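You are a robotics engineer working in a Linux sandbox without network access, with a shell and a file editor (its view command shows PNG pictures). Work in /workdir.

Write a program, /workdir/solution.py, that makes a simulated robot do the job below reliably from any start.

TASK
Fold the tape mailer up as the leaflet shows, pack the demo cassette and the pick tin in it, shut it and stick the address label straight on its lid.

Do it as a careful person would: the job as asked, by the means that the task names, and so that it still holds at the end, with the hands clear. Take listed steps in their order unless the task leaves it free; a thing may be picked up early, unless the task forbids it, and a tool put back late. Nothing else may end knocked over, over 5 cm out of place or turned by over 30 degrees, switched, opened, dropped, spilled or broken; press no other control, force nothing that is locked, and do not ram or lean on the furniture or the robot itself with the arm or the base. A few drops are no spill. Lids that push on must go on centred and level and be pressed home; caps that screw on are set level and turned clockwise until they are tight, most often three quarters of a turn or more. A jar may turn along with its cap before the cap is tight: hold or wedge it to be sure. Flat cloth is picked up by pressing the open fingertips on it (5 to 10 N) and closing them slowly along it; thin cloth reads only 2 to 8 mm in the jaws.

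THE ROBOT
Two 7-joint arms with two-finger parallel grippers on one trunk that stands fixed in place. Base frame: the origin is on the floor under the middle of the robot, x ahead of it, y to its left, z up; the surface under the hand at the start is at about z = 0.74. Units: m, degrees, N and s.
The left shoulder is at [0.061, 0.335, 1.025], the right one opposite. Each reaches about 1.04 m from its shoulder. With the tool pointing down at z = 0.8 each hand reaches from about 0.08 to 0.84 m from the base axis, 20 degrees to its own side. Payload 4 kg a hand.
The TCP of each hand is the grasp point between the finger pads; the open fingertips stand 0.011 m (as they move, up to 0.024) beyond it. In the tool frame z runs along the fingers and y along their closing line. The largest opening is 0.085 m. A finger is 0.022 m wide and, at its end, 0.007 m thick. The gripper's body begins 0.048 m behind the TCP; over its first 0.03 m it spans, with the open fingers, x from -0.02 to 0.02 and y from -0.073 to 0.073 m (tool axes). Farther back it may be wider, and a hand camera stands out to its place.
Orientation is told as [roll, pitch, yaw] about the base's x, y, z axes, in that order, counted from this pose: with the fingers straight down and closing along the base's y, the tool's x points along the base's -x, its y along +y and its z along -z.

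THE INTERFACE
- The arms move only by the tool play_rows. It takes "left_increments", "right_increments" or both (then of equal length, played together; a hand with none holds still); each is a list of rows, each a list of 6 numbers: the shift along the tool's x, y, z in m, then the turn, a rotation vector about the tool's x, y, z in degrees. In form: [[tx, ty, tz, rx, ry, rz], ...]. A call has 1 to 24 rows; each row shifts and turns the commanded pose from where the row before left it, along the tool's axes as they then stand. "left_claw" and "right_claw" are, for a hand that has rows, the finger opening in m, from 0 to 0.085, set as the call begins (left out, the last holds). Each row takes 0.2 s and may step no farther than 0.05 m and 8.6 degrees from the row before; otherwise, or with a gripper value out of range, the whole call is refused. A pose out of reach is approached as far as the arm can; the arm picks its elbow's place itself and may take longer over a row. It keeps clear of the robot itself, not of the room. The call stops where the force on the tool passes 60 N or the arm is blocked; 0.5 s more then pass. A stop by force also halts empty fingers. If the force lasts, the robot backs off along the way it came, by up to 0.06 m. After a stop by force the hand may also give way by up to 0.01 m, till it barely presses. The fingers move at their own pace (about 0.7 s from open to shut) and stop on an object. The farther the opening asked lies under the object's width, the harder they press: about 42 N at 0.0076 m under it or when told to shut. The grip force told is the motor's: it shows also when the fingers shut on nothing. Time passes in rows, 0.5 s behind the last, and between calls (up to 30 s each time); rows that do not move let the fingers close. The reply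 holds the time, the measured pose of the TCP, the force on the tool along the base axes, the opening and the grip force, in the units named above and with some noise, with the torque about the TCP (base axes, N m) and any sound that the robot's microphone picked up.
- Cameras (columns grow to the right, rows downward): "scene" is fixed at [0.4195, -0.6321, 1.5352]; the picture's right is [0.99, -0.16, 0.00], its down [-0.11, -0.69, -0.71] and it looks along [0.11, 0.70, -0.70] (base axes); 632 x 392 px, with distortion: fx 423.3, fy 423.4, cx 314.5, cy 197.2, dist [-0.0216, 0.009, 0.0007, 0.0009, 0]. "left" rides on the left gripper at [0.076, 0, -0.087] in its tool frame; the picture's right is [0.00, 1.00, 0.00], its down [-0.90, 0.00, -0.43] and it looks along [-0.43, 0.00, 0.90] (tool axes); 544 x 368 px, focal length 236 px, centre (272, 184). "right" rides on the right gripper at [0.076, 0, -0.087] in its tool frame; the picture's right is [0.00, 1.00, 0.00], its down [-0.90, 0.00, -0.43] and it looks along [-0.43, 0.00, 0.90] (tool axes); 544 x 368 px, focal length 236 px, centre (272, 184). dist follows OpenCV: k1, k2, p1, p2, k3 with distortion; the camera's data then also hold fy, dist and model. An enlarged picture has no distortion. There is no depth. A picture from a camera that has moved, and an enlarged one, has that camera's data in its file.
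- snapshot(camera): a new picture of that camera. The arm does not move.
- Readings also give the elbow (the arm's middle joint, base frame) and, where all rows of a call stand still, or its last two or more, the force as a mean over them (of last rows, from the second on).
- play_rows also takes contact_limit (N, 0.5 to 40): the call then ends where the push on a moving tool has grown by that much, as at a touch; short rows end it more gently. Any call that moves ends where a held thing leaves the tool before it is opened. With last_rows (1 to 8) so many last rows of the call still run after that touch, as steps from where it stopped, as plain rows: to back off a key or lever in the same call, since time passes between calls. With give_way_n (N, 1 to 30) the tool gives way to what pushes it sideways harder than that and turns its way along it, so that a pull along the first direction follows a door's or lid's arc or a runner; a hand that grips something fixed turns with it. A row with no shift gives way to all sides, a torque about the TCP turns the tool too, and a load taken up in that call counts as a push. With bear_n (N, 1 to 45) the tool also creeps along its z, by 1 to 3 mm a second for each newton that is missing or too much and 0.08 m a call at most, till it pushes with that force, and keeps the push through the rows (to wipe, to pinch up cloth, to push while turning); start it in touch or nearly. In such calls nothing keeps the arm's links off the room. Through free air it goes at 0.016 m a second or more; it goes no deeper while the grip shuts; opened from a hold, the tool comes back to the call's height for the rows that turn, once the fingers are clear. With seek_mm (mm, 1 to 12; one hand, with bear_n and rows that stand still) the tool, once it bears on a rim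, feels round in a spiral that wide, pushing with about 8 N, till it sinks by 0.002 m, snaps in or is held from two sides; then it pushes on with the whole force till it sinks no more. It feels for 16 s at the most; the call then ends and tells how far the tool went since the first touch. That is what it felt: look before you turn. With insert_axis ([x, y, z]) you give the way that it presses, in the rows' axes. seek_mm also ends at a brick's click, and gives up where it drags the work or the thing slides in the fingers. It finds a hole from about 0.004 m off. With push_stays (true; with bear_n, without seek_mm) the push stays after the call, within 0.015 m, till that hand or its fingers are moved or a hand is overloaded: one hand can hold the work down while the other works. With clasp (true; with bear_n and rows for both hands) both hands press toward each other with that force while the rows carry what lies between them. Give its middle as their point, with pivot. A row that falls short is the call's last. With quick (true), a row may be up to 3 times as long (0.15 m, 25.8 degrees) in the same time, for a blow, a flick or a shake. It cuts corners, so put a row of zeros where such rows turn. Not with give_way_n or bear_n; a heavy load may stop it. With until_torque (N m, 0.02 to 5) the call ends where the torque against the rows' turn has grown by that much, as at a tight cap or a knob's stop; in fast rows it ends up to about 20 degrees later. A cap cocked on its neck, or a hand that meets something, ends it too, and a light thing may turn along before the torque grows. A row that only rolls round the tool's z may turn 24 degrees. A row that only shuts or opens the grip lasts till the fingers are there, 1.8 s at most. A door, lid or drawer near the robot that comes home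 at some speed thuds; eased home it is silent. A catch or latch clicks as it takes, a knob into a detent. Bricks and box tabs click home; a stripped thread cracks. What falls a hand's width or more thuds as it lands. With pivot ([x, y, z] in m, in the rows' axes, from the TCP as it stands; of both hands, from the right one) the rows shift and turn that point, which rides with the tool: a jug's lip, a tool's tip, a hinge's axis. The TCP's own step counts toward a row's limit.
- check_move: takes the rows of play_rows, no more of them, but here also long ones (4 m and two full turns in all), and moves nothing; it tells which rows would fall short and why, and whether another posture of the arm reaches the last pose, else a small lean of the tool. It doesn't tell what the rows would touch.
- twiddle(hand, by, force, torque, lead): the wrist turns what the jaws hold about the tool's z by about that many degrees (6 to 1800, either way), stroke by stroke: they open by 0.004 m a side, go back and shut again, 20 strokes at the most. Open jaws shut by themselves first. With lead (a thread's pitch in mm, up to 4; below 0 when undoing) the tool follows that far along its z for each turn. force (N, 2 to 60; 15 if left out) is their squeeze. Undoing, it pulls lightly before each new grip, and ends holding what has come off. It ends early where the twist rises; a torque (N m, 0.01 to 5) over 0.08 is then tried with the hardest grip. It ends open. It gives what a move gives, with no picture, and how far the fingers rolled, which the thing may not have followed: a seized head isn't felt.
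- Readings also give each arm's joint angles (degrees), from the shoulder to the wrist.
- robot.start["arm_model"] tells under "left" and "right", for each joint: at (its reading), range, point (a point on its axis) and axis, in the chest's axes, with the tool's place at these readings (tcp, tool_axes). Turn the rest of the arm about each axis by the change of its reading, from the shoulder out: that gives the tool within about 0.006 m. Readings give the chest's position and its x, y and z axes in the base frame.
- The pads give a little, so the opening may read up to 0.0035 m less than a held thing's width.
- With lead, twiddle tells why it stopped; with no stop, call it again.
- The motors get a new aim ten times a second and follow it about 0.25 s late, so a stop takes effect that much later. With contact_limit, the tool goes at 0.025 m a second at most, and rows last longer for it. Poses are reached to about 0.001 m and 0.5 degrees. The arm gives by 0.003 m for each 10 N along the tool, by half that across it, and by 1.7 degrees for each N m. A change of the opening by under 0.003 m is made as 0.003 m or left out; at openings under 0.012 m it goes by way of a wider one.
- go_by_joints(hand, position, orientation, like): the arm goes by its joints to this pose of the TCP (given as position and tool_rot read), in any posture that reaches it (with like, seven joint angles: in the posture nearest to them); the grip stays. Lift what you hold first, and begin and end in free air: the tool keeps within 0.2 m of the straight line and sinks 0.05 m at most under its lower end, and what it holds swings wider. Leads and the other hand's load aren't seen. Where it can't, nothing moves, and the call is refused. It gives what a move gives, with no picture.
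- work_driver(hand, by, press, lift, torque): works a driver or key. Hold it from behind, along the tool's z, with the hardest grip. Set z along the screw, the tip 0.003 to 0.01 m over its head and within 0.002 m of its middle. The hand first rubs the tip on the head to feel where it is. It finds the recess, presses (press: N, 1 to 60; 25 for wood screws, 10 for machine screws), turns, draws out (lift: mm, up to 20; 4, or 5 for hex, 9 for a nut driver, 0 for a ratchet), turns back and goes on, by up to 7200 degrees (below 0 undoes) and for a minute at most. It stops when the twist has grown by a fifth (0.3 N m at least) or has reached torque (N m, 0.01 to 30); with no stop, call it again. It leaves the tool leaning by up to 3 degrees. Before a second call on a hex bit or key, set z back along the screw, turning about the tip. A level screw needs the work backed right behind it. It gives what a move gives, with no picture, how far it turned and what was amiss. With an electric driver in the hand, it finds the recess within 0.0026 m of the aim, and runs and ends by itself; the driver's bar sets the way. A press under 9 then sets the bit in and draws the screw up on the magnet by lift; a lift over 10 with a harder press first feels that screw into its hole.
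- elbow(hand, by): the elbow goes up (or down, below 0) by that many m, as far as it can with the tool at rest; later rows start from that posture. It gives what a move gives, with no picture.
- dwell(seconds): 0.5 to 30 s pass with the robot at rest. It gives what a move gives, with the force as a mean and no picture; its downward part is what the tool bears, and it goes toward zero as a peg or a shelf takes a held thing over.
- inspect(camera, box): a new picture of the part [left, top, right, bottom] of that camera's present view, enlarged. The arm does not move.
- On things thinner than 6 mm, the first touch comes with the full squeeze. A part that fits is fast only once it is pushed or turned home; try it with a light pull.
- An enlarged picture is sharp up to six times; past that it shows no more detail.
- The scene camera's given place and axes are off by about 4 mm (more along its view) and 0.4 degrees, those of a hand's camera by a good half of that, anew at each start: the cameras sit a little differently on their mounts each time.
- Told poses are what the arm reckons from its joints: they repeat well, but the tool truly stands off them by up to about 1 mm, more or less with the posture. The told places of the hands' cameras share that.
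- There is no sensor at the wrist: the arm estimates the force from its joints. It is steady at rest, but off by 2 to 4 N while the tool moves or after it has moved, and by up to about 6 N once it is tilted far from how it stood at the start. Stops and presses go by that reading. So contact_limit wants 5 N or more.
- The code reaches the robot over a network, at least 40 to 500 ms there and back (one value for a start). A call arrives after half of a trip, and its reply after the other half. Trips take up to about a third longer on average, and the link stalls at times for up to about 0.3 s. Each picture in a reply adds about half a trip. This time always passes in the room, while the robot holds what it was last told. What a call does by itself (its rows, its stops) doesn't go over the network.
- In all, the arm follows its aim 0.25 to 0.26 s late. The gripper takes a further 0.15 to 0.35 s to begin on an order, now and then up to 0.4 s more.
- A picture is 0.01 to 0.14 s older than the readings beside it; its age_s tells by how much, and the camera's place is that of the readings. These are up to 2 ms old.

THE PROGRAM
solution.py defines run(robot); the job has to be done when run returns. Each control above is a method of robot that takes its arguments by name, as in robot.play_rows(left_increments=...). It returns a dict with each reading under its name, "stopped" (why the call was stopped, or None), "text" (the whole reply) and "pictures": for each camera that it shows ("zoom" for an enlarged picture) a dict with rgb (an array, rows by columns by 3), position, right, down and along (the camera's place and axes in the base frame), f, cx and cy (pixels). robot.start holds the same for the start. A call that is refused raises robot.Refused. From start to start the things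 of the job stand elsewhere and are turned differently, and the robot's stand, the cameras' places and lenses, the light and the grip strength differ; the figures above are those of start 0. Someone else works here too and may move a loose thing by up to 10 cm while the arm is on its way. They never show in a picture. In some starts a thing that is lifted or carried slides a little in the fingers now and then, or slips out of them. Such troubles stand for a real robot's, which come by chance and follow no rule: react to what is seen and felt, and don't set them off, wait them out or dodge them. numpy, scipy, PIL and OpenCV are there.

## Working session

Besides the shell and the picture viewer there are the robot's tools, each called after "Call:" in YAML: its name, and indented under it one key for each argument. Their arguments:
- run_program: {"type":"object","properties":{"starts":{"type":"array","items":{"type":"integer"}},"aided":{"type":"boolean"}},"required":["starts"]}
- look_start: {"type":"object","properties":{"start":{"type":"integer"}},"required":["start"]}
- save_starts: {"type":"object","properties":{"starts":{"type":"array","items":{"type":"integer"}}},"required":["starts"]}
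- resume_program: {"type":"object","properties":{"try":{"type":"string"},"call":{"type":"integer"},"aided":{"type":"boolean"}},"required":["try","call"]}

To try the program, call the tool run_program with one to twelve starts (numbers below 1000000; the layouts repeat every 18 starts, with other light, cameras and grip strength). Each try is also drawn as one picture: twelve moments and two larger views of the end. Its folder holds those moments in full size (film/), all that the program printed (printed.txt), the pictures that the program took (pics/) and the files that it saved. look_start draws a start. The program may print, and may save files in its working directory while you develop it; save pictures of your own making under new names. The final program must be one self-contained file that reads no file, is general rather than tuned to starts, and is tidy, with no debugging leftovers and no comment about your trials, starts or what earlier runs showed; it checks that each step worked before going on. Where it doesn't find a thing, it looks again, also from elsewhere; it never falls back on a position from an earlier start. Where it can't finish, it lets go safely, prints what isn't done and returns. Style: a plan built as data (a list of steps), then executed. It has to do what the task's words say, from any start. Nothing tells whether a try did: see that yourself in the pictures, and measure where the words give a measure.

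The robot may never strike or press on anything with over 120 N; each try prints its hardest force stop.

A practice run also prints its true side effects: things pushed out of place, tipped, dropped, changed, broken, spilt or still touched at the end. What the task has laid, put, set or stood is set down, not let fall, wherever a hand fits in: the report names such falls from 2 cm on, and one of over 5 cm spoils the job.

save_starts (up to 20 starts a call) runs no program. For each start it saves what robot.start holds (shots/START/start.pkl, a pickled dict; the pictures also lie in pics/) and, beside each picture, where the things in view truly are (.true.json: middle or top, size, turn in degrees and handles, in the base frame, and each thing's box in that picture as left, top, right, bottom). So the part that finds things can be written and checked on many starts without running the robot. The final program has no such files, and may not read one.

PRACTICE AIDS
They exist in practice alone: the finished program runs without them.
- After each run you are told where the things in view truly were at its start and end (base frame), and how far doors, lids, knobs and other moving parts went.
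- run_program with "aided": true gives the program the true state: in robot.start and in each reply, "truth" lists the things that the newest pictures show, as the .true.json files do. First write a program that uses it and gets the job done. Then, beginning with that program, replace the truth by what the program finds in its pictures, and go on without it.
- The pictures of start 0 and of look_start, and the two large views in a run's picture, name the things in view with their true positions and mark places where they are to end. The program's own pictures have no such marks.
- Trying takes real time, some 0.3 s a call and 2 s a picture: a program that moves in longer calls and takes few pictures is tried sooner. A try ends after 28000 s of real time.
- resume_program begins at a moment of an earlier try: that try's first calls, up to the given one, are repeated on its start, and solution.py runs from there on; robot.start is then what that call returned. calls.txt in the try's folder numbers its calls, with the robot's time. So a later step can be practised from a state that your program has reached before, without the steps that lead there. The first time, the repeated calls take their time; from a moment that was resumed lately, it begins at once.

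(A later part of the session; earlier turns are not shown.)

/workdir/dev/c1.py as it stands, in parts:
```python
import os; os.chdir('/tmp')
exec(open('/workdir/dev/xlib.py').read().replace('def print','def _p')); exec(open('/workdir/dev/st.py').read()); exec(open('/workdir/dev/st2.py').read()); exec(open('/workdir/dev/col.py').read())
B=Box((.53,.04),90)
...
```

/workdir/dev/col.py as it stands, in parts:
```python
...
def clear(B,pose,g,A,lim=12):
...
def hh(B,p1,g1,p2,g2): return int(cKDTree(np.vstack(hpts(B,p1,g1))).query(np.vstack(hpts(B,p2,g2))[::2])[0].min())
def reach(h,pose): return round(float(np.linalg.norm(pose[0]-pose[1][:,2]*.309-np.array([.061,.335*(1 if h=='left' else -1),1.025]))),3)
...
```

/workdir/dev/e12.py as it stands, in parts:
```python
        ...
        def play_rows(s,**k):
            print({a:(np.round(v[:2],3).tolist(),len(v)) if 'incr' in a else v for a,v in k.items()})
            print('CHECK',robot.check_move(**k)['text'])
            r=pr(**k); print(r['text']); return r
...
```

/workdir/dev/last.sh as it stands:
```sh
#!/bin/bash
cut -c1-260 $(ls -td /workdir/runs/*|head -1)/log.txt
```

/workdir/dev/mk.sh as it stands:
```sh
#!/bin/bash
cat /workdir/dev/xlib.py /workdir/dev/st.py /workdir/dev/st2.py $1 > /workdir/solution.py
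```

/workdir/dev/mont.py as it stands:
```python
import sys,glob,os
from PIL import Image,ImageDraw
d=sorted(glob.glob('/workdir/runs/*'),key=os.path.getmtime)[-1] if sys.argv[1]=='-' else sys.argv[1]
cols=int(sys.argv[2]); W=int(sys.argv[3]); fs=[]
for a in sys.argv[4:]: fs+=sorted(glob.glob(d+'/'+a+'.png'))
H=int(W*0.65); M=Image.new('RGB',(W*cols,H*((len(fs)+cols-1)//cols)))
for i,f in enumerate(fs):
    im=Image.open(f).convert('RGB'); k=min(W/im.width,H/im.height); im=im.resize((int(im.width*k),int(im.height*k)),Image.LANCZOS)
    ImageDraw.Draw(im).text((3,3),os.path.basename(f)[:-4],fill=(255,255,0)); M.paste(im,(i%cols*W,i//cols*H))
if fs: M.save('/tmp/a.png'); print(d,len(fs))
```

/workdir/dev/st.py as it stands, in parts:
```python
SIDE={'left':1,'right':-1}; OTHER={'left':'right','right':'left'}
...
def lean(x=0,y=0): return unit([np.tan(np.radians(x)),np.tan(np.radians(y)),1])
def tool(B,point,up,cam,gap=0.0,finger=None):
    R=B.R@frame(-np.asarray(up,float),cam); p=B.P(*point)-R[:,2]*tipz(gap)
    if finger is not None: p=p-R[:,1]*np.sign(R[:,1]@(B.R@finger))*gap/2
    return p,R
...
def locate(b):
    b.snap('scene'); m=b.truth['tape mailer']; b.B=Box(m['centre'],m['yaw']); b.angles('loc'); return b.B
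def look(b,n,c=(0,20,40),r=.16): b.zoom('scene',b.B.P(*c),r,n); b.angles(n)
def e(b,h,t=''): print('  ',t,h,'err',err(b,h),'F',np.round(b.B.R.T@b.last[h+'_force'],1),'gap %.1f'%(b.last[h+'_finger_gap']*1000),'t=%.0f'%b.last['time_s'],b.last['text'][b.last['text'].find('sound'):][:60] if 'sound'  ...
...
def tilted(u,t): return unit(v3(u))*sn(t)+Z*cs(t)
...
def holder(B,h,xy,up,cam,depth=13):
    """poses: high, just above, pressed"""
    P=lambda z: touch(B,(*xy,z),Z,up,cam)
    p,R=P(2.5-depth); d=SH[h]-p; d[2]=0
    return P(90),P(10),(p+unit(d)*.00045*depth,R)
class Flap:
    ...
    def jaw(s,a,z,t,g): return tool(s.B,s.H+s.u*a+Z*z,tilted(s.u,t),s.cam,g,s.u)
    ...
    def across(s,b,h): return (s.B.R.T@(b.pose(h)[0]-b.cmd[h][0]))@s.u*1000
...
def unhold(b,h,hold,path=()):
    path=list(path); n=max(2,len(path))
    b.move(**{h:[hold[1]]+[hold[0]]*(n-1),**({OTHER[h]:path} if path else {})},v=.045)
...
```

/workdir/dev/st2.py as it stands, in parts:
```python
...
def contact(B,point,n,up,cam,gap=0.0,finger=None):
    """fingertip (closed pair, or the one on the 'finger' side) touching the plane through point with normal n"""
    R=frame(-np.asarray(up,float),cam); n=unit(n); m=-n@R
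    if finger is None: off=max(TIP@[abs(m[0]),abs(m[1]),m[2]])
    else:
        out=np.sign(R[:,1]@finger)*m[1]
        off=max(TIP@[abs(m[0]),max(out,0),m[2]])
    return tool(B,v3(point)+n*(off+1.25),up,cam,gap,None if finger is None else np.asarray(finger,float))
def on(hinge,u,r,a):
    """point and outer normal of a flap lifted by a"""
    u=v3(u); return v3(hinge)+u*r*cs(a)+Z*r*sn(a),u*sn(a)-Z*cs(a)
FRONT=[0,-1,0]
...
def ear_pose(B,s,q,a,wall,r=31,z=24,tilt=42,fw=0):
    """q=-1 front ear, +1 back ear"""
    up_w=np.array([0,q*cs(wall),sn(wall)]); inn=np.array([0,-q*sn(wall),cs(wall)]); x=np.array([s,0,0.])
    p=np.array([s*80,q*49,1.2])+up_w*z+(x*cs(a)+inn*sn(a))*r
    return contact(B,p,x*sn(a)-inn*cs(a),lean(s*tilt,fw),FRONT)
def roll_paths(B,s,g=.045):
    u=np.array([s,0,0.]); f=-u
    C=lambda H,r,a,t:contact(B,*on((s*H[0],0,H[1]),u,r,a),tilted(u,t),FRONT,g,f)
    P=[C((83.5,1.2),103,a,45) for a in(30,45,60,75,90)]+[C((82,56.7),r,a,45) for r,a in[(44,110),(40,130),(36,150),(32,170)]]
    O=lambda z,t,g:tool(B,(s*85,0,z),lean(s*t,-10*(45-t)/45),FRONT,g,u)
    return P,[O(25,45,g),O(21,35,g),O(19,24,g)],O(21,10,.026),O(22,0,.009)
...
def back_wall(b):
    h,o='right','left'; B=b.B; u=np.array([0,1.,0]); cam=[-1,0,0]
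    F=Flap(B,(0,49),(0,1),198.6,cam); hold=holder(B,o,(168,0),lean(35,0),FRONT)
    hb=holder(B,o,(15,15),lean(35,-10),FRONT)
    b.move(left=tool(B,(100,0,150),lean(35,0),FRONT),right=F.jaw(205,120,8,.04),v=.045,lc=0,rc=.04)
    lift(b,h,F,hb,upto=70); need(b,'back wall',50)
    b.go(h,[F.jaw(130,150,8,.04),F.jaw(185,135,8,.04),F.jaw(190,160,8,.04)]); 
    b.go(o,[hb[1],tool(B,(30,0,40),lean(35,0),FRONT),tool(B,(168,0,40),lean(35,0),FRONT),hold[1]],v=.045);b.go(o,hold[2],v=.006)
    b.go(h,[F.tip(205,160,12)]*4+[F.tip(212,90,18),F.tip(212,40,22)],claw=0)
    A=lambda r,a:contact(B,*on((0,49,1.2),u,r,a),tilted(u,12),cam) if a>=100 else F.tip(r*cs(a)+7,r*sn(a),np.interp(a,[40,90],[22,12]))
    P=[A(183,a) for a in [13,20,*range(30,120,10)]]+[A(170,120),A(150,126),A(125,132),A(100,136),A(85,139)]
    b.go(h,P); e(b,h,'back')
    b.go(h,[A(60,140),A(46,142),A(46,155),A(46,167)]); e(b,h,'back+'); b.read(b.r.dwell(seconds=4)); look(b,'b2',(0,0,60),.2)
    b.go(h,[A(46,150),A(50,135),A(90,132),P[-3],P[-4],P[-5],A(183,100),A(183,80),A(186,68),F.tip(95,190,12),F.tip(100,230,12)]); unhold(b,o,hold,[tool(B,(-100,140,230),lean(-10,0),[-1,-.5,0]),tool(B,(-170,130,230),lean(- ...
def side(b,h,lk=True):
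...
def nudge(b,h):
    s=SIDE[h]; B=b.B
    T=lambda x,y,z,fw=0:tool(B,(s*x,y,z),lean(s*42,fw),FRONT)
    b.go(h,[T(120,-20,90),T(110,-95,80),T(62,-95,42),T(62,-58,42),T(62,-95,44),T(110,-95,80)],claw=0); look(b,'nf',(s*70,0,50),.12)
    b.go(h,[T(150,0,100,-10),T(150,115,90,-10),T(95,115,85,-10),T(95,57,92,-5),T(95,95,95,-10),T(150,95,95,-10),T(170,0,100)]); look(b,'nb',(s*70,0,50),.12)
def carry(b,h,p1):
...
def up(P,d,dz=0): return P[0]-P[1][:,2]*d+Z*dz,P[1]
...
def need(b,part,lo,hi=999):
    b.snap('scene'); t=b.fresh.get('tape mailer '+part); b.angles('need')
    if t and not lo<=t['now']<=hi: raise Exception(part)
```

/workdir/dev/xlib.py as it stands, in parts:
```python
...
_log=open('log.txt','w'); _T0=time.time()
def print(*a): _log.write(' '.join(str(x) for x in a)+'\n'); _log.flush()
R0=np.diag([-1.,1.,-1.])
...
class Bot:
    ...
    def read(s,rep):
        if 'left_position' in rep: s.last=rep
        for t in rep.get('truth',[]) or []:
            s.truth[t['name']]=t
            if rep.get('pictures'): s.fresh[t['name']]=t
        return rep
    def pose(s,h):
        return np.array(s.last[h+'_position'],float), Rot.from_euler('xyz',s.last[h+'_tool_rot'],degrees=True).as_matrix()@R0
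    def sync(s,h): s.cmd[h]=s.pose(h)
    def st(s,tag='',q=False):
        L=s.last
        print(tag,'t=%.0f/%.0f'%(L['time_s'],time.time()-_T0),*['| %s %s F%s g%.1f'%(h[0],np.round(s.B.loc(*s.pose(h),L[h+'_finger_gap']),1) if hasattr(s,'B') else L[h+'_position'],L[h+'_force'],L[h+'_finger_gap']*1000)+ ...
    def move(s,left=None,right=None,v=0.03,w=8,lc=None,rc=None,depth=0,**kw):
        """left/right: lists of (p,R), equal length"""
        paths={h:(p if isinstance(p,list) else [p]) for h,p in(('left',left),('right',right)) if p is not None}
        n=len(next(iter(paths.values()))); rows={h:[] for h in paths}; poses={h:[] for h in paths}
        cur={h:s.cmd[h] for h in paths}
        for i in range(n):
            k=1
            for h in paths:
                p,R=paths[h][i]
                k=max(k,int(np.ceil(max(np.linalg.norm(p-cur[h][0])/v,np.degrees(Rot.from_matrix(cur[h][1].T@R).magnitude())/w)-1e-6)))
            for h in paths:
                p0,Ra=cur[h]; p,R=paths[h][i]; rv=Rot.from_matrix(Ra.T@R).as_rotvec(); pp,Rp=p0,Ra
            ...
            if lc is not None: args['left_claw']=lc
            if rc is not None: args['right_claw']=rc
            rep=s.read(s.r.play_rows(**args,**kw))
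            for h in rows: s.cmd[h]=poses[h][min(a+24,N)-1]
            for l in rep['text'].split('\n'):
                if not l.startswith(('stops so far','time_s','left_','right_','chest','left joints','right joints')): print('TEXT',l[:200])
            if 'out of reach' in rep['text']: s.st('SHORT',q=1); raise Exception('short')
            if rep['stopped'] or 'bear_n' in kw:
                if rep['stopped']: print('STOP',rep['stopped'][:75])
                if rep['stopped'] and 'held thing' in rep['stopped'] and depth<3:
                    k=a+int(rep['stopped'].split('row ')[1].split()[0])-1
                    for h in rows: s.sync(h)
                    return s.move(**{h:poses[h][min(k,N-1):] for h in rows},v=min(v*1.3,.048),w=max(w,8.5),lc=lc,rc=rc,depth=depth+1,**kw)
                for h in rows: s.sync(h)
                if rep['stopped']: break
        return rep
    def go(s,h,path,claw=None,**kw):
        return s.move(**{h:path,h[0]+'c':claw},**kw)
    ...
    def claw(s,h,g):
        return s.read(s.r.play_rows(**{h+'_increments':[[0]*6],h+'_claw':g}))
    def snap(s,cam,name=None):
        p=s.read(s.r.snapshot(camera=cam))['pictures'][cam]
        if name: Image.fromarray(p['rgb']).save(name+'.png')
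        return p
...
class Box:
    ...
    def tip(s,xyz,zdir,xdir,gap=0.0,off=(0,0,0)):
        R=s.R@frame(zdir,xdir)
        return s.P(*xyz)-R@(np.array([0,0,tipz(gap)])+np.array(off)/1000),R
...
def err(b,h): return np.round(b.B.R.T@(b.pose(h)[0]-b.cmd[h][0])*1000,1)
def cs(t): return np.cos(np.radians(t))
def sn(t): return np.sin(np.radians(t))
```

```bash
cd /workdir/dev
cat > hd.py <<'E'
import os; os.chdir('/tmp')
exec(open('/workdir/dev/xlib.py').read().replace('def print','def _p')); exec(open('/workdir/dev/st.py').read()); exec(open('/workdir/dev/st2.py').read()); exec(open('/workdir/dev/col.py').read())
E
cat > c2.py <<'E'
exec(open('/workdir/dev/hd.py').read())
B=Box((.42,.03),90)
hold=holder(B,'right',(-20,0),lean(-38,0),FRONT); print(clear(B,hold[1],0,dict(front=88,back=88,lid=8)),reach('right',hold[1]))
p=ear_pose(B,1,1,-48,84,r=34,fw=-10); print('old',clear(B,p,0,{'back':87,'lid':2,'bear+':-28,'front':80}))
for tilt in (42,50):
 for q,n in((1,'bear+'),):
  for a,r in zip((-28,-10,10,30,60,90,120,148),(36,36,35,33,31,31,31,31)):
    A={'front':80,'back':88,'lid':5,'fear+':90,n:max(a,-10)}
    p=ear_pose(B,1,q,a,88,r=r,z=13,tilt=tilt,fw=-8); print(tilt,a,clear(B,p,0,A),hh(B,p,0,hold[2],0),reach('left',p))
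P,Q,c,d=roll_paths(B,1)
T=lambda x,y,z,t:tool(B,(x,y,z),lean(0,-t),FRONT)
print([hh(B,p,g,hold[2],0) for p,g in zip(P+Q+[c,d,T(75,25,15,44)],[.045]*12+[.026,.009,.03])])
print(clear(B,hold[1],0,{'out+':90,'top+':10,'in+':80}),clear(B,hold[1],0,{'out+':90,'top+':10,'in+':110}))
E
python3 c2.py
```

```text
{'f:base': 8, 'H:lid': -1, 'H:wing-': -1, 'f:table': 10} 0.385
old {'f:bear+': 1, 'H:bear+': 4, 'H:wing+': 3}
42 -28 {'f:bear+': 8, 'H:bear+': 6, 'H:wing+': 4, 'f:table': 7} 128 0.313
42 -10 {'f:bear+': -1, 'H:bear+': 11, 'f:out+': 10, 'H:wing+': 6, 'f:table': 8} 132 0.326
42 10 {'f:bear+': 0, 'f:out+': 6, 'f:top+': 11, 'H:wing+': 10, 'f:table': 8} 133 0.339
42 30 {'f:bear+': 1, 'f:out+': 7, 'f:top+': 12, 'H:wing+': 10, 'f:table': 9} 130 0.35
42 60 {'f:bear+': 0, 'f:out+': 7, 'H:wing+': 7, 'f:table': 9} 119 0.366
42 90 {'f:base': 11, 'f:bear+': 0, 'f:out+': 8, 'f:table': 10} 100 0.376
42 120 {'f:base': 8, 'f:fear+': 11, 'f:bear+': 0, 'f:out+': 8, 'f:table': 10} 86 0.377
42 148 {'f:base': 8, 'f:bear+': 0, 'H:wing+': 1, 'f:table': 9} 73 0.372
50 -28 {'f:bear+': 8, 'H:bear+': 7, 'H:wing+': 11, 'f:table': 6} 129 0.317
50 -10 {'f:bear+': -1, 'f:out+': 9, 'f:table': 7} 133 0.33
50 10 {'f:bear+': 0, 'f:out+': 5, 'f:top+': 10, 'f:table': 7} 133 0.343
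50 30 {'f:bear+': 0, 'f:out+': 6, 'f:top+': 11, 'f:table': 7} 130 0.355
50 60 {'f:bear+': 0, 'f:out+': 6, 'f:table': 8} 118 0.369
50 90 {'f:base': 9, 'f:bear+': 0, 'f:out+': 6, 'f:table': 8} 99 0.376
50 120 {'f:base': 7, 'f:fear+': 11, 'f:bear+': 0, 'f:out+': 6, 'f:table': 8} 85 0.375
50 148 {'f:base': 6, 'f:bear+': 0, 'f:out+': 12, 'H:wing+': 11, 'f:table': 8} 73 0.37
[197, 189, 172, 145, 116, 97, 84, 79, 79, 83, 74, 64, 55, 49, 42]
{'f:base': 8, 'f:table': 10} {'f:base': 8, 'f:table': 10}
```

```bash
cd /workdir/dev; python3 - <<'E'
s=open('st2.py').read()
s+='''
def bear(b,h,hold,n=25):
    b.go(h,[hold[0],(hold[1][0]-Z*.004,hold[1][1])],v=.04,claw=0)
    R=b.cmd[h][1]
    r=b.read(b.r.play_rows(**{h+'_increments':[[0]*6]*8},bear_n=n,insert_axis=[float(a) for a in R.T@-Z],push_stays=True)); b.sync(h); e(b,h,'bear'); print([l[:150] for l in r['text'].split('\\n') if not l.startswith(('time','left','right','chest'))])
def press_wall(b,h,A,hinge,u,target=147,first=156):
    a=first; B=b.B
    for i in range(4):
        b.go(h,A(a),v=.01); b.read(b.r.dwell(seconds=1))
        p=b.pose(h)[0]; q=np.arange(120,175,.25); n=[B.R@on(hinge,u,1,x)[1] for x in q]
        now=q[np.argmin([abs((A(x)[0]-p)@m) for x,m in zip(q,n)])]; print('press',a,now,b.last[h+'_force'])
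        if i<3: a=min(a+1.3*(target-now),172)
def ears(b,h):
    s=SIDE[h]; B=b.B
    for q in(-1,1):
        E=lambda a,w,r=31,z=13:ear_pose(B,s,q,a,w,r=r,z=z,fw=-8*(q>0),tilt=48 if q>0 else 42)
        a0=E(-30,86,36)
        b.go(h,[up(a0,.06,.05),up(a0,.05),a0],claw=0,v=.04)
        P=[E(a,w,r) for a,w,r in zip((-10,10,30,50,70,90,110,130,143),(87,90,90,90,89,88,86,84,82),(36,35,33,31,31,31,31,31,31))]
        b.go(h,P); b.read(b.r.dwell(seconds=3)); e(b,h,'ear'); look(b,'e%d%d'%(s,q),(s*70,0,30),.1)
        b.go(h,[P[6],P[5],E(60,84),up(E(60,84),.05),up(E(60,84),.06,.05)])
'''
s=s.replace("b.go(h,[A(60,140),A(46,142),A(46,155),A(46,167)]); e(b,h,'back+'); b.read(b.r.dwell(seconds=4));","b.go(h,[A(60,140),A(46,142)]); press_wall(b,h,lambda a:A(46,a),(0,49,1.2),u,first=150);")
open('st2.py','w').write(s)
E
cat > e30.py <<'E'
def run(robot):
    b=Bot(robot); B=locate(b); h='left'; o='right'; u=np.array([0,-1.,0]); cam=[1,0,0]
    hold=holder(B,o,(-120,0),lean(-35,0),FRONT)
    F=Flap(B,(24,-49),(0,-1),55.5,cam)
    b.move(left=[F.tip(45,90,10)]*3+[F.tip(45,90,10),F.tip(42,38,10)],right=[tool(B,(-170,0,150),lean(-35,0),FRONT),hold[0],hold[0],hold[1],hold[2]],lc=0,rc=0,v=.03)
    A=lambda a:contact(B,*on((24,-49,1.2),u,45,a),tilted(u,10),cam)
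    b.go(h,[A(a) for a in(90,100,110,125,140)]); press_wall(b,h,A,(24,-49,1.2),u); look(b,'a',(0,-40,20),.1)
    b.go(h,[A(140),A(120),A(100),F.tip(45,50,10),F.tip(45,120,10)]); unhold(b,o,hold); B=locate(b)
    back_wall(b); need(b,'back wall',75); B=locate(b)
    b.go('left',tool(B,(130,-30,130),lean(20,0),FRONT),v=.045)
    B=carry(b,'left',np.array([.42,.03,90]))
    hold=holder(B,'right',(-20,-8),lean(-38,-10),FRONT)
    b.move(left=[tool(B,(100,-54,120),lean(10,0),[1,-1,0]),tool(B,(150,-60,120),lean(30,0),FRONT),tool(B,(160,-70,110),lean(42,0),FRONT)],right=[tool(B,(-170,-8,170),lean(-38,-10),FRONT),hold[0],hold[0]],rc=0,lc=0,v=.045); bear(b,o,hold); B=locate(b)
    ears(b,h); B=locate(b); nudge(b,h); need(b,'right back ear',78); B=locate(b); e(b,o); side(b,h,False); need(b,'right outer wall',80)
    s=1; LK=lambda n:look(b,n+str(s),(s*70,0,50),.1)
    T=lambda x,y,z,t:tool(B,(s*x,y,z),lean(0,-t),FRONT)
    b.claw(h,.03); b.go(h,[T(74,0,28,10),T(74,25,28,44)]); e(b,h,'tilted'); LK('m')
    b.claw(h,.018); b.go(h,T(77.5,25,26,44)); e(b,h,'18'); LK('n')
    for i,z in enumerate((15,9,4,0)):
        b.go(h,T(77.5,25,z,44),v=.003); e(b,h,'down'); LK('o%d'%i)
        if b.last['left_force'][2]>22: break
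    b.claw(h,.006); e(b,h,'6'); LK('p')
    b.claw(h,.03); e(b,h,'open'); b.go(h,T(76,25,35,44)); LK('q'); e(b,o)
E
./mk.sh e30.py
sed -i "s/if rep\['stopped'\]: print('STOP',rep\['stopped'\]\[:75\])/if rep['stopped'] and 'passed its limit' in rep['stopped']: raise Exception('force')/" xlib.py; ./mk.sh e30.py
```

```text
(no output)
```

Call:
resume_program:
  try: "019_start9"
  call: 23
  aided: true

```text
start 9: the program crashed; ended at 81 s after 23 calls; force stops 0; side effects: post box is still touched; picture: runs/040_start9/film.png
truly, at the start (base frame, m): tape mailer middle [0.494, 0.085, 0.741], turned 153.0 degrees; demo cassette middle [0.575, 0.369, 0.786], turned 9.0 degrees; tape mailer inside top [0.492, 0.082, 0.743], turned 153.0 degrees; pick tin middle [0.587, 0.3, 0.76], turned 9.0 degrees; address label middle [0.46, -0.27, 0.816], turned -75.0 degrees; order board middle [0.58, 0.339, 0.751], turned 9.0 degrees; tape mailer right front ear middle [0.438, 0.198, 0.741], turned to -0.0 degrees (shut 90.0, open 0.0); tape mailer front wall middle [0.529, 0.153, 0.741], turned to 0.0 degrees (shut 90.0, open 0.0); tape mailer lid middle [0.426, -0.05, 0.741], turned to -0.0 degrees (shut 90.0, open 0.0); tape mailer left lid wing middle [0.507, -0.091, 0.741], turned to 0.0 degrees (shut 90.0, open 0.0); tape mailer tuck flap middle [0.393, -0.113, 0.741], turned to -0.0 degrees (shut 90.0, open 0.0); tape mailer left front ear middle [0.618, 0.107, 0.741], turned to -0.0 degrees (shut 90.0, open 0.0); label feeder middle [0.513, -0.256, 0.777], turned -75.0 degrees; tape mailer back wall middle [0.46, 0.017, 0.741], turned to -0.0 degrees (shut 90.0, open 0.0); tape mailer right outer wall middle [0.395, 0.136, 0.741],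 turned to -0.0 degrees (shut 90.0, open 0.0); tape mailer left back ear middle [0.55, -0.027, 0.741], turned to 0.0 degrees (shut 90.0, open 0.0)
truly, at the end (base frame, m): tape mailer middle [0.528, 0.039, 0.741], turned 91.0 degrees; demo cassette middle [0.575, 0.369, 0.786], turned 9.0 degrees; tape mailer inside top [0.524, 0.038, 0.743], turned 91.0 degrees; pick tin middle [0.587, 0.3, 0.76], turned 9.0 degrees; address label middle [0.46, -0.27, 0.816], turned -75.0 degrees; tape mailer front wall middle [0.579, 0.039, 0.769], turned to 86.1 degrees (shut 90.0, open 0.0); tape mailer back wall middle [0.452, 0.038, 0.742], turned to 0.8 degrees (shut 90.0, open 0.0); tape mailer right outer wall middle [0.527, 0.15, 0.742], turned to 0.2 degrees (shut 90.0, open 0.0); tape mailer right back ear middle [0.452, 0.139, 0.742], turned to 0.2 degrees (shut 90.0, open 0.0); tape mailer right front ear middle [0.581, 0.14, 0.767], turned to -7.2 degrees (shut 90.0, open 0.0); tape mailer right wall top middle [0.527, 0.18, 0.742], turned to -0.0 degrees (shut 90.0, open 0.0); tape mailer lid middle [0.377, 0.037, 0.742], turned to -1.3 degrees (shut 90.0, open 0.0); tape mailer left outer wall middle [0.53, -0.072, 0.742], turned to 0.1 degrees (shut 90.0, open 0.0); tape mailer right inner wall middle [0.526, 0.21, 0.742], turned to -0.0 degrees (shut 90.0, open 0.0); tape mailer left back ear middle [0.455, -0.063, 0.742], turned to 0.2 degrees (shut 90.0, open 0.0); tape mailer left front ear middle [0.583, -0.062, 0.767], turned to -7.2 degrees (shut 90.0, open 0.0)
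truly, parts that move: tape mailer right front ear turns from 90 (shut) to 0 (open) degrees: -0 at the start, -19.1 to -0 on the way, -7.2 at the end; tape mailer front wall turns from 90 (shut) to 0 (open) degrees: 0 at the start, 0 to 145 on the way, 86.1 at the end; tape mailer lid turns from 90 (shut) to 0 (open) degrees: -0 at the start, -1.3 to -0 on the way, -1.3 at the end; tape mailer left lid wing turns from 90 (shut) to 0 (open) degrees: 0 at the start, 0 to 0.2 on the way, 0.2 at the end; tape mailer tuck flap turns from 90 (shut) to 0 (open) degrees: -0 at the start, -0 to -0 on the way, -0 at the end; tape mailer left front ear turns from 90 (shut) to 0 (open) degrees: -0 at the start, -19.1 to -0 on the way, -7.2 at the end; tape mailer back wall turns from 90 (shut) to 0 (open) degrees: -0 at the start, -0 to 0.8 on the way, 0.8 at the end; tape mailer right outer wall turns from 90 (shut) to 0 (open) degrees: -0 at the start, -0 to 0.2 on the way, 0.2 at the end
Traceback (most recent call last):
  File "solution.py", line 319, in run
    back_wall(b); need(b,'back wall',75); B=locate(b)
    ~~~~~~~~~^^^
  File "solution.py", line 232, in back_wall
    lift(b,h,F,hb,upto=70); need(b,'back wall',50)
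                            ~~~~^^^^^^^^^^^^^^^^^^
  File "solution.py", line 289, in need
    if t and not lo<=t['now']<=hi: raise Exception(part)
                                   ^^^^^^^^^^^^^^^^^^^^^
Exception: back wall
```

```bash
cd /workdir/dev; ./last.sh | cut -c1-200
```

```text
loc front=74 [0.529, 0.039, 0.742] 90.0
press 156 147.0 [5.4, -0.6, 7.7]
press 156.0 148.25 [4.9, -0.6, 7.2]
press 154.375 148.25 [3.6, -0.2, 7.1]
press 152.75 148.0 [4.1, -0.3, 5.6]
a front=145 -frontear=-19 +frontear=-19 [0.528, 0.039, 0.741] 90.0
loc front=86 -frontear=-7 +frontear=-7 [0.527, 0.038, 0.742] 90.0
   hold left err [-2.3 -2.9  9.8] F [-0.2  1.5 17.5] gap 0.0 t=75 
   down right err [-0.  -0.3  0.1] F [-0.6 -0.2  0.8] gap 40.0 t=75 
   in right err [0.4 3.  0.9] F [0.6 5.7 0. ] gap 41.2 t=77 
   lifted right err [-0.4 -0.7  1.2] F [-1.7  0.3 -1.4] gap 40.0 t=80 
need front=86 -frontear=-7 +frontear=-7 [0.528, 0.039, 0.741] 91.0
```

```bash
cd /workdir/dev
grep -E " 7[0-9]\.[0-9] s" ../runs/040_start9/calls.txt
cat > e31.py <<'E'
def run(robot):
    b=Bot(robot); B=locate(b); h='right'; o='left'; L=198.6
    b.cmd[o]=holder(Box((.527,.038),90),o,(15,15),lean(35,-10),FRONT)[2]
    b.go(h,up(b.cmd[h],.01))
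    for t,g,zp,i,v in [(8,.04,-.7,5,.007),(8,.04,-.7,5,.002),(8,.04,-.7,3,.007),(8,.04,-.7,8,.007),(8,.04,-3,6,.007),(8,.04,-3,9,.007),(4,.07,-.7,5,.007),(4,.07,-.7,3,.007),(4,.07,-.7,8,.007),(4,.07,-3,6,.007),(4,.07,-3,9,.002),(12,.04,-.7,5,.007),(12,.04,-3,7,.007),(6,.05,-2,6,.004)]:
        B=b.B; F=Flap(B,(0,49),(0,1),L,[-1,0,0])
        b.go(h,[F.jaw(L+6,8,t,g)]*3,claw=g); b.go(h,[F.jaw(L+6,3,t,g),F.jaw(L+6,zp,t,g)],v=.004); z0=err(b,h)[2]; zz=b.last[h+'_force'][2]
        b.go(h,F.jaw(L-i,zp,t,g),v=.004); d=err(b,h); f=b.B.R.T@b.last[h+'_force']
        b.go(h,[F.jaw(L-min(i,6)-.6,16,t,g)],v=v); d2=err(b,h)
        b.snap('scene'); T=b.truth; a=[T['tape mailer '+n]['now'] for n in('back wall','lid','tuck flap')]
        z=55*sn(a[0])+95*sn(a[0]+a[1])+48*sn(sum(a))
        print((t,g,zp,i,v),'z0',z0,zz,'in',d[1:],np.round(f[1:],1),'up',d2[1],'edge z %.1f'%z,a,T['tape mailer tuck flap']['centre'][2],T['tape mailer']['centre'][:2])
        b.go(h,[F.jaw(L-2,0,t,g),F.jaw(L+6,1,t,g)],v=.008)
E
./mk.sh e31.py
```

```text
41 71.6 s play_rows
42 73.5 s play_rows
43 75.0 s play_rows
44 76.6 s play_rows
```

Call:
resume_program:
  try: "040_start9"
  call: 43
  aided: true

```text
start 9: the program ran to its end; ended at 187 s after 88 calls; force stops 0; side effects: post box is still touched; picture: runs/041_start9/film.png
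truly, at the start (base frame, m): tape mailer middle [0.494, 0.085, 0.741], turned 153.0 degrees; demo cassette middle [0.575, 0.369, 0.786], turned 9.0 degrees; tape mailer inside top [0.492, 0.082, 0.743], turned 153.0 degrees; pick tin middle [0.587, 0.3, 0.76], turned 9.0 degrees; address label middle [0.46, -0.27, 0.816], turned -75.0 degrees; order board middle [0.58, 0.339, 0.751], turned 9.0 degrees; tape mailer right front ear middle [0.438, 0.198, 0.741], turned to -0.0 degrees (shut 90.0, open 0.0); tape mailer front wall middle [0.529, 0.153, 0.741], turned to 0.0 degrees (shut 90.0, open 0.0); tape mailer lid middle [0.426, -0.05, 0.741], turned to -0.0 degrees (shut 90.0, open 0.0); tape mailer left lid wing middle [0.507, -0.091, 0.741], turned to 0.0 degrees (shut 90.0, open 0.0); tape mailer tuck flap middle [0.393, -0.113, 0.741], turned to -0.0 degrees (shut 90.0, open 0.0); tape mailer left front ear middle [0.618, 0.107, 0.741], turned to -0.0 degrees (shut 90.0, open 0.0); label feeder middle [0.513, -0.256, 0.777], turned -75.0 degrees; tape mailer back wall middle [0.46, 0.017, 0.741], turned to -0.0 degrees (shut 90.0, open 0.0); tape mailer right outer wall middle [0.395, 0.136, 0.741], turned to -0.0 degrees (shut 90.0, open 0.0); tape mailer left back ear middle [0.55, -0.027, 0.741], turned to 0.0 degrees (shut 90.0, open 0.0)
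truly, at the end (base frame, m): tape mailer middle [0.534, 0.039, 0.741], turned 91.0 degrees; demo cassette middle [0.575, 0.369, 0.786], turned 9.0 degrees; tape mailer inside top [0.53, 0.038, 0.743], turned 91.0 degrees; pick tin middle [0.587, 0.3, 0.76], turned 9.0 degrees; address label middle [0.46, -0.27, 0.816], turned -75.0 degrees; tape mailer tuck flap middle [0.312, 0.034, 0.742], turned to 0.0 degrees (shut 90.0, open 0.0); tape mailer back wall middle [0.457, 0.037, 0.741], turned to 0.0 degrees (shut 90.0, open 0.0); tape mailer front wall middle [0.585, 0.04, 0.769], turned to 86.0 degrees (shut 90.0, open 0.0); tape mailer right outer wall middle [0.532, 0.15, 0.742], turned to 0.1 degrees (shut 90.0, open 0.0); tape mailer lid middle [0.383, 0.035, 0.742], turned to -0.0 degrees (shut 90.0, open 0.0); tape mailer right back ear middle [0.457, 0.138, 0.742], turned to 0.2 degrees (shut 90.0, open 0.0); tape mailer right front ear middle [0.585, 0.141, 0.767], turned to -7.1 degrees (shut 90.0, open 0.0); tape mailer right wall top middle [0.531, 0.18, 0.742], turned to -0.0 degrees (shut 90.0, open 0.0); tape mailer right lid wing middle [0.38, 0.127, 0.742], turned to 0.1 degrees (shut 90.0, open 0.0); tape mailer left lid wing middle [0.384, -0.056, 0.742], turned to 0.1 degrees (shut 90.0, open 0.0); tape mailer left outer wall middle [0.536, -0.072, 0.741], turned to 0.0 degrees (shut 90.0, open 0.0)
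truly, parts that move: tape mailer right front ear turns from 90 (shut) to 0 (open) degrees: -0 at the start, -19.1 to -0 on the way, -7.1 at the end; tape mailer front wall turns from 90 (shut) to 0 (open) degrees: 0 at the start, 0 to 145 on the way, 86 at the end; tape mailer lid turns from 90 (shut) to 0 (open) degrees: -0 at the start, -0 to 3.1 on the way, -0 at the end; tape mailer left lid wing turns from 90 (shut) to 0 (open) degrees: 0 at the start, 0 to 0.2 on the way, 0.1 at the end; tape mailer tuck flap turns from 90 (shut) to 0 (open) degrees: -0 at the start, -0.4 to 0.9 on the way, 0 at the end; tape mailer left front ear turns from 90 (shut) to 0 (open) degrees: -0 at the start, -19.1 to -0 on the way, -7.2 at the end; tape mailer back wall turns from 90 (shut) to 0 (open) degrees: -0 at the start, -0 to 3.2 on the way, 0 at the end; tape mailer right outer wall turns from 90 (shut) to 0 (open) degrees: -0 at the start, -0 to 0.2 on the way, 0.1 at the end
```

```bash
cd /workdir/dev; ./last.sh | cut -c1-200
```

```text
loc front=86 +frontear=-7 [0.527, 0.038, 0.741] 90.0
(8, 0.04, -0.7, 5, 0.007) z0 0.5 -0.3 in [ 3.  -0.4] [ 5.1 -0.3] up 2.9 edge z 16.0 [2.7, 2.7, -0.1] 0.755 [0.528, 0.038]
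(8, 0.04, -0.7, 5, 0.002) z0 -0.1 0.0 in [2.7 0.6] [4.2 0.8] up 2.6 edge z 16.3 [2.8, 2.7, -0.1] 0.755 [0.528, 0.038]
(8, 0.04, -0.7, 3, 0.007) z0 0.3 0.7 in [0.8 0.3] [ 2.4 -1.5] up 0.6 edge z 17.7 [3.1, 2.8, 0.0] 0.757 [0.528, 0.038]
(8, 0.04, -0.7, 8, 0.007) z0 0.3 -0.6 in [ 4.6 -0.6] [ 8.6 -1.8] up 2.6 edge z 18.1 [3.0, 3.1, 0.0] 0.757 [0.528, 0.038]
(8, 0.04, -3, 6, 0.007) z0 0.9 1.8 in [3.  0.9] [6.1 1.4] up 2.6 edge z 18.1 [3.0, 3.0, 0.3] 0.757 [0.529, 0.039]
TEXT stopped in row 3 (right hand): the held thing left the tool; the commanded pose is now the measured one
(8, 0.04, -3, 9, 0.007) z0 0.7 2.3 in [5.6 0.3] [9.1 2.1] up 0.2 edge z 18.6 [3.2, 2.9, 0.4] 0.757 [0.532, 0.039]
(4, 0.07, -0.7, 5, 0.007) z0 0.5 -0.3 in [-0.4  0.3] [0.6 0. ] up -0.7 edge z 2.3 [0.2, 0.5, 0.4] 0.743 [0.532, 0.039]
(4, 0.07, -0.7, 3, 0.007) z0 -0.0 -0.2 in [-0.3  0.3] [ 0.5 -0.5] up -0.2 edge z 1.1 [-0.0, 0.3, 0.4] 0.742 [0.532, 0.039]
(4, 0.07, -0.7, 8, 0.007) z0 -0.0 0.0 in [1.  0.3] [ 3.1 -0.7] up 0.4 edge z 1.3 [-0.0, 0.4, 0.4] 0.743 [0.534, 0.039]
(4, 0.07, -3, 6, 0.007) z0 1.2 2.7 in [0.5 0.4] [1.2 1.9] up 0.8 edge z 0.3 [0.0, -0.0, 0.4] 0.742 [0.534, 0.039]
(4, 0.07, -3, 9, 0.002) z0 1.1 3.3 in [1.5 0.6] [1.4 1.4] up 0.9 edge z 3.1 [0.1, 0.8, 0.9] 0.744 [0.534, 0.039]
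(12, 0.04, -0.7, 5, 0.007) z0 0.2 1.1 in [0.4 0.1] [0.5 0.4] up 0.6 edge z 2.5 [0.0, 0.7, 0.9] 0.743 [0.534, 0.039]
(12, 0.04, -3, 7, 0.007) z0 0.2 0.0 in [ 0.2 -0.1] [-0.5  0.1] up 0.3 edge z 2.3 [0.0, 0.6, 0.9] 0.743 [0.534, 0.039]
(6, 0.05, -2, 6, 0.004) z0 0.5 1.8 in [0.5 0.1] [0.8 3.2] up 0.3 edge z 0.0 [0.0, -0.0, 0.0] 0.742 [0.534, 0.039]
```

```bash
cd /workdir/dev
cat >> st2.py <<'E'
def back_wall(b,h='right',first=True):
    o=OTHER[h]; s=SIDE[h]; B=b.B; cam=[s,0,0]; g=.04; t=8; L=143.6
    F=Flap(B,(0,104),(0,1),L,cam); hold=holder(B,o,(-15*s,-22),lean(-35*s,-10),FRONT)
    b.move(**{o:[tool(B,(-100*s,-22,150),lean(-35*s,-10),FRONT),hold[0]],h:[F.jaw(L+7,120,t,g),F.jaw(L+7,9,t,g)],o[0]+'c':0,h[0]+'c':g},v=.045)
    bear(b,o,hold); B=locate(b); F=Flap(B,(0,104),(0,1),L,cam)
    b.go(h,F.jaw(L+7,-.7,t,g),v=.006); b.go(h,F.jaw(L-4.5,-.7,t,g),v=.004); e(b,h,'in')
    shift=float(np.clip(F.across(b,h)-3,-3,3))
    J=lambda q,i,dz=1:F.jaw(shift+L*cs(q)-i,L*sn(q)-dz,t,g)
    b.go(h,[J(q,4.5+min(q,20)/10) for q in(2,4,7,10,14,20,28,36,45)]+[J(52,6,3),J(60,6,6),J(70,4,12),J(80,2,22)]); look(b,'f',(0,80,70),.15)
    G=lambda a,z=0,dy=0:tool(B,(0,49+55*cs(a)+dy,84+55*sn(a)+z),Z,cam)
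    b.go(h,[G(0,36,-3)]*4,claw=.014); b.go(h,G(0),v=.02); e(b,h,'deep'); b.claw(h,0); e(b,h,'pinch'); look(b,'g',(0,80,70),.15)
    b.go(h,[G(a,-np.interp(a,[0,60],[0,1.5])) for a in range(10,91,10)]); e(b,h,'90'); look(b,'h',(0,50,70),.15)
    b.go(h,[G(a,-1.5) for a in(100,110,120,130,138)]+[G(146,-4)]); e(b,h,'146'); b.read(b.r.dwell(seconds=4)); e(b,h,'146'); look(b,'i',(0,20,70),.15)
    b.go(h,[G(a) for a in(138,125,110,100,90,86)]); b.claw(h,.05); b.go(h,G(86,80,10)); look(b,'j',(0,50,70),.15); e(b,o)
    return hold
E
cat > e32.py <<'E'
def run(robot):
    b=Bot(robot); B=locate(b); b.st(); back_wall(b)
E
./mk.sh e32.py; grep -E " (5[89]|6[0-9])\.[0-9] s" ../runs/040_start9/calls.txt
```

```text
32 58.0 s dwell
33 58.9 s play_rows
34 60.6 s dwell
35 61.6 s play_rows
36 63.3 s dwell
37 63.5 s inspect
38 66.1 s play_rows
39 67.5 s play_rows
40 67.8 s snapshot
```

Call:
resume_program:
  try: "040_start9"
  call: 40
  aided: true

```text
start 9: the program ran to its end; ended at 103 s after 22 calls; force stops 0; side effects: post box is still touched; picture: runs/042_start9/film.png
truly, at the start (base frame, m): tape mailer middle [0.494, 0.085, 0.741], turned 153.0 degrees; demo cassette middle [0.575, 0.369, 0.786], turned 9.0 degrees; tape mailer inside top [0.492, 0.082, 0.743], turned 153.0 degrees; pick tin middle [0.587, 0.3, 0.76], turned 9.0 degrees; address label middle [0.46, -0.27, 0.816], turned -75.0 degrees; order board middle [0.58, 0.339, 0.751], turned 9.0 degrees; tape mailer right front ear middle [0.438, 0.198, 0.741], turned to -0.0 degrees (shut 90.0, open 0.0); tape mailer front wall middle [0.529, 0.153, 0.741], turned to 0.0 degrees (shut 90.0, open 0.0); tape mailer lid middle [0.426, -0.05, 0.741], turned to -0.0 degrees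 (shut 90.0, open 0.0); tape mailer left lid wing middle [0.507, -0.091, 0.741], turned to 0.0 degrees (shut 90.0, open 0.0); tape mailer tuck flap middle [0.393, -0.113, 0.741], turned to -0.0 degrees (shut 90.0, open 0.0); tape mailer left front ear middle [0.618, 0.107, 0.741], turned to -0.0 degrees (shut 90.0, open 0.0); label feeder middle [0.513, -0.256, 0.777], turned -75.0 degrees; tape mailer back wall middle [0.46, 0.017, 0.741], turned to -0.0 degrees (shut 90.0, open 0.0); tape mailer right outer wall middle [0.395, 0.136, 0.741], turned to -0.0 degrees (shut 90.0, open 0.0); tape mailer left back ear middle [0.55, -0.027, 0.741], turned to 0.0 degrees (shut 90.0, open 0.0)
truly, at the end (base frame, m): tape mailer middle [0.532, 0.037, 0.741], turned 90.0 degrees; demo cassette middle [0.575, 0.369, 0.786], turned 9.0 degrees; tape mailer inside top [0.528, 0.037, 0.743], turned 90.0 degrees; pick tin middle [0.587, 0.3, 0.76], turned 9.0 degrees; address label middle [0.46, -0.27, 0.816], turned -75.0 degrees; tape mailer front wall middle [0.584, 0.037, 0.768], turned to 83.9 degrees (shut 90.0, open 0.0); tape mailer right front ear middle [0.586, 0.138, 0.767], turned to -7.2 degrees (shut 90.0, open 0.0); tape mailer right outer wall middle [0.531, 0.148, 0.742], turned to 0.9 degrees (shut 90.0, open 0.0); tape mailer back wall middle [0.472, 0.036, 0.767], turned to 66.6 degrees (shut 90.0, open 0.0); tape mailer tuck flap middle [0.422, 0.036, 0.904], turned to 0.4 degrees (shut 90.0, open 0.0); tape mailer right back ear middle [0.472, 0.138, 0.765], turned to 0.3 degrees (shut 90.0, open 0.0); tape mailer right wall top middle [0.531, 0.179, 0.742], turned to -0.0 degrees (shut 90.0, open 0.0); tape mailer left front ear middle [0.587, -0.064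, 0.767], turned to -7.2 degrees (shut 90.0, open 0.0); tape mailer lid middle [0.445, 0.036, 0.837], turned to 4.0 degrees (shut 90.0, open 0.0); tape mailer left outer wall middle [0.533, -0.074, 0.742], turned to 0.7 degrees (shut 90.0, open 0.0); tape mailer right inner wall middle [0.531, 0.209, 0.743], turned to -0.0 degrees (shut 90.0, open 0.0)
truly, parts that move: tape mailer right front ear turns from 90 (shut) to 0 (open) degrees: -0 at the start, -19.1 to -0 on the way, -7.2 at the end; tape mailer front wall turns from 90 (shut) to 0 (open) degrees: 0 at the start, 0 to 145 on the way, 83.9 at the end; tape mailer lid turns from 90 (shut) to 0 (open) degrees: -0 at the start, -23.6 to 84.6 on the way, 4 at the end; tape mailer left lid wing turns from 90 (shut) to 0 (open) degrees: 0 at the start, 0 to 0.2 on the way, 0.2 at the end; tape mailer tuck flap turns from 90 (shut) to 0 (open) degrees: -0 at the start, -8 to 4.3 on the way, 0.4 at the end; tape mailer left front ear turns from 90 (shut) to 0 (open) degrees: -0 at the start, -19.1 to -0 on the way, -7.2 at the end; tape mailer back wall turns from 90 (shut) to 0 (open) degrees: -0 at the start, -0 to 121.1 on the way, 66.6 at the end; tape mailer right outer wall turns from 90 (shut) to 0 (open) degrees: -0 at the start, -0 to 1.3 on the way, 0.9 at the end
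```

```bash
cd /workdir/dev; ./last.sh | cut -c1-300; python3 mont.py - 3 400 '[f-j]'
```

```text
loc front=86 -frontear=-7 +frontear=-7 [0.527, 0.038, 0.742] 90.0
 t=68/88 | l [ 25.  -95.9 120.3] F[0.1, -0.5, -1.0] g0.0 | r [-119.6   -1.7   94.4] F[0.0, -0.8, -1.5] g0.0
   bear left err [0. 0. 0.] F [ 5.3  7.5 24.2] gap 0.0 t=76 
[]
loc front=86 -frontear=-7 +frontear=-7 [0.528, 0.038, 0.741] 90.0
   in right err [0.6 2.7 0.2] F [-1.4  4.9  0.3] gap 40.7 t=79 
f back=8 front=86 -frontear=-7 lid=68 +frontear=-7 tuckflap=4 [0.531, 0.037, 0.741] 90.0
   deep right err [ 0.8 -1.1  1.5] F [-0.8  0.8  2.8] gap 14.4 t=86 
   pinch right err [ 0.5 -1.   1.1] F [ 0.3 -0.7  0.6] gap 3.2 t=87 
g back=4 front=86 -frontear=-7 lid=85 +frontear=-7 tuckflap=2 [0.531, 0.037, 0.741] 90.0
   90 right err [0.7 1.  0.6] F [ 0.3  3.5 -3.9] gap 4.1 t=90 
h back=74 front=86 -frontear=-7 lid=20 +frontear=-7 tuckflap=-5 [0.532, 0.037, 0.743] 90.0
   146 right err [ 0.8  1.4 18.2] F [-5.  12.3 23.1] gap 4.8 t=92 
   146 right err [ 0.7  1.3 17.3] F [-5.  12.3 21.7] gap 4.3 t=97 
i back=121 front=84 -frontear=-7 lid=-24 +frontear=-7 tuckflap=-7 [0.532, 0.037, 0.741] 90.0
j back=67 front=84 -frontear=-7 lid=4 +frontear=-7 [0.532, 0.037, 0.741] 90.0
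    left err [-1.3 -4.2  0. ] F [ 1.1  0.6 24.9] gap 0.0 t=102 
/workdir/runs/042_start9 5
```

```bash
cd /workdir/dev
python3 - <<'E'
s=open('st2.py').read()
s+='''
def bear(b,h,hold,n=25):
    b.go(h,[hold[0],hold[1]],v=.04,claw=0); b.go(h,hold[2],v=.008); e(b,h,'bear'); b.keep={h:hold[2]}
'''
s=s.replace("""    b.go(h,[G(a,-np.interp(a,[0,60],[0,1.5])) for a in range(10,91,10)])""","""    B=locate(b)
    b.go(h,[G(a,-np.interp(a,[0,60],[0,4]),-np.interp(a,[0,70],[0,14])) for a in range(10,91,10)])""").replace("[G(a,-1.5) for a in(100,110,120,130,138)]+[G(146,-4)]","[G(a,-4,-14) for a in(100,110,120,130)]+[G(138,-5,-12),G(146,-8,-9)]").replace("[G(a) for a in(138,125,110,100,90,86)]","[G(a,-4,-6) for a in(138,125,110,100)]+[G(90,-4,-2)]").replace("G(86,80,10)","G(90,80,8)")
open('st2.py','w').write(s)
s=open('xlib.py').read()
s=s.replace("""                    for h in rows: s.sync(h)
                    return""","""                    for h in rows: s.sync(h)
                    for h,P in getattr(s,'keep',{}).items():
                        if h not in rows: s.sync(h); s.move(**{h:P},v=.008)
                    return""").replace("""        n=len(next(iter(paths.values())))""","""        if depth==0 and hasattr(s,'keep'): s.keep={h:P for h,P in s.keep.items() if h not in paths or paths[h][-1] is P}
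        n=len(next(iter(paths.values())))""")
open('xlib.py','w').write(s)
E
cat > e32.py <<'E'
def run(robot):
    b=Bot(robot); B=locate(b); h='left'; o='right'; hold=back_wall(b); need(b,'back wall',80); B=locate(b)
    b.go(h,[hold[1],hold[0]],v=.045)
    b.move(left=tool(B,(100,-40,130),lean(20,0),FRONT),right=tool(B,(-170,60,260),lean(-20,0),[-1,-1,0]),v=.045)
    B=carry(b,'left',np.array([.42,.03,90]))
    hold=holder(B,'right',(-20,-8),lean(-38,-10),FRONT)
    b.move(left=[tool(B,(100,-54,120),lean(10,0),[1,-1,0]),tool(B,(150,-60,120),lean(30,0),FRONT),tool(B,(160,-70,110),lean(42,0),FRONT)],right=[tool(B,(-170,-8,170),lean(-38,-10),FRONT),hold[0],hold[0]],rc=0,lc=0,v=.045); bear(b,o,hold); B=locate(b)
    ears(b,h); B=locate(b); nudge(b,h); need(b,'right back ear',78); B=locate(b); e(b,o); side(b,h,False); need(b,'right outer wall',80)
    s=1; LK=lambda n:look(b,n+str(s),(s*70,0,50),.1)
    T=lambda x,y,z,t:tool(B,(s*x,y,z),lean(0,-t),FRONT)
    b.claw(h,.03); b.go(h,[T(74,0,28,10),T(74,25,28,44)]); e(b,h,'tilted'); LK('m')
    b.claw(h,.018); b.go(h,T(77.5,25,26,44)); e(b,h,'18'); LK('n')
    for i,z in enumerate((15,9,4,0)):
        b.go(h,T(77.5,25,z,44),v=.003); e(b,h,'down'); LK('o%d'%i)
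        if b.last['left_force'][2]>22: break
    b.claw(h,.006); e(b,h,'6'); LK('p')
    b.claw(h,.03); e(b,h,'open'); b.go(h,T(76,25,35,44)); LK('q'); e(b,o)
E
./mk.sh e32.py
```

```text
(no output)
```

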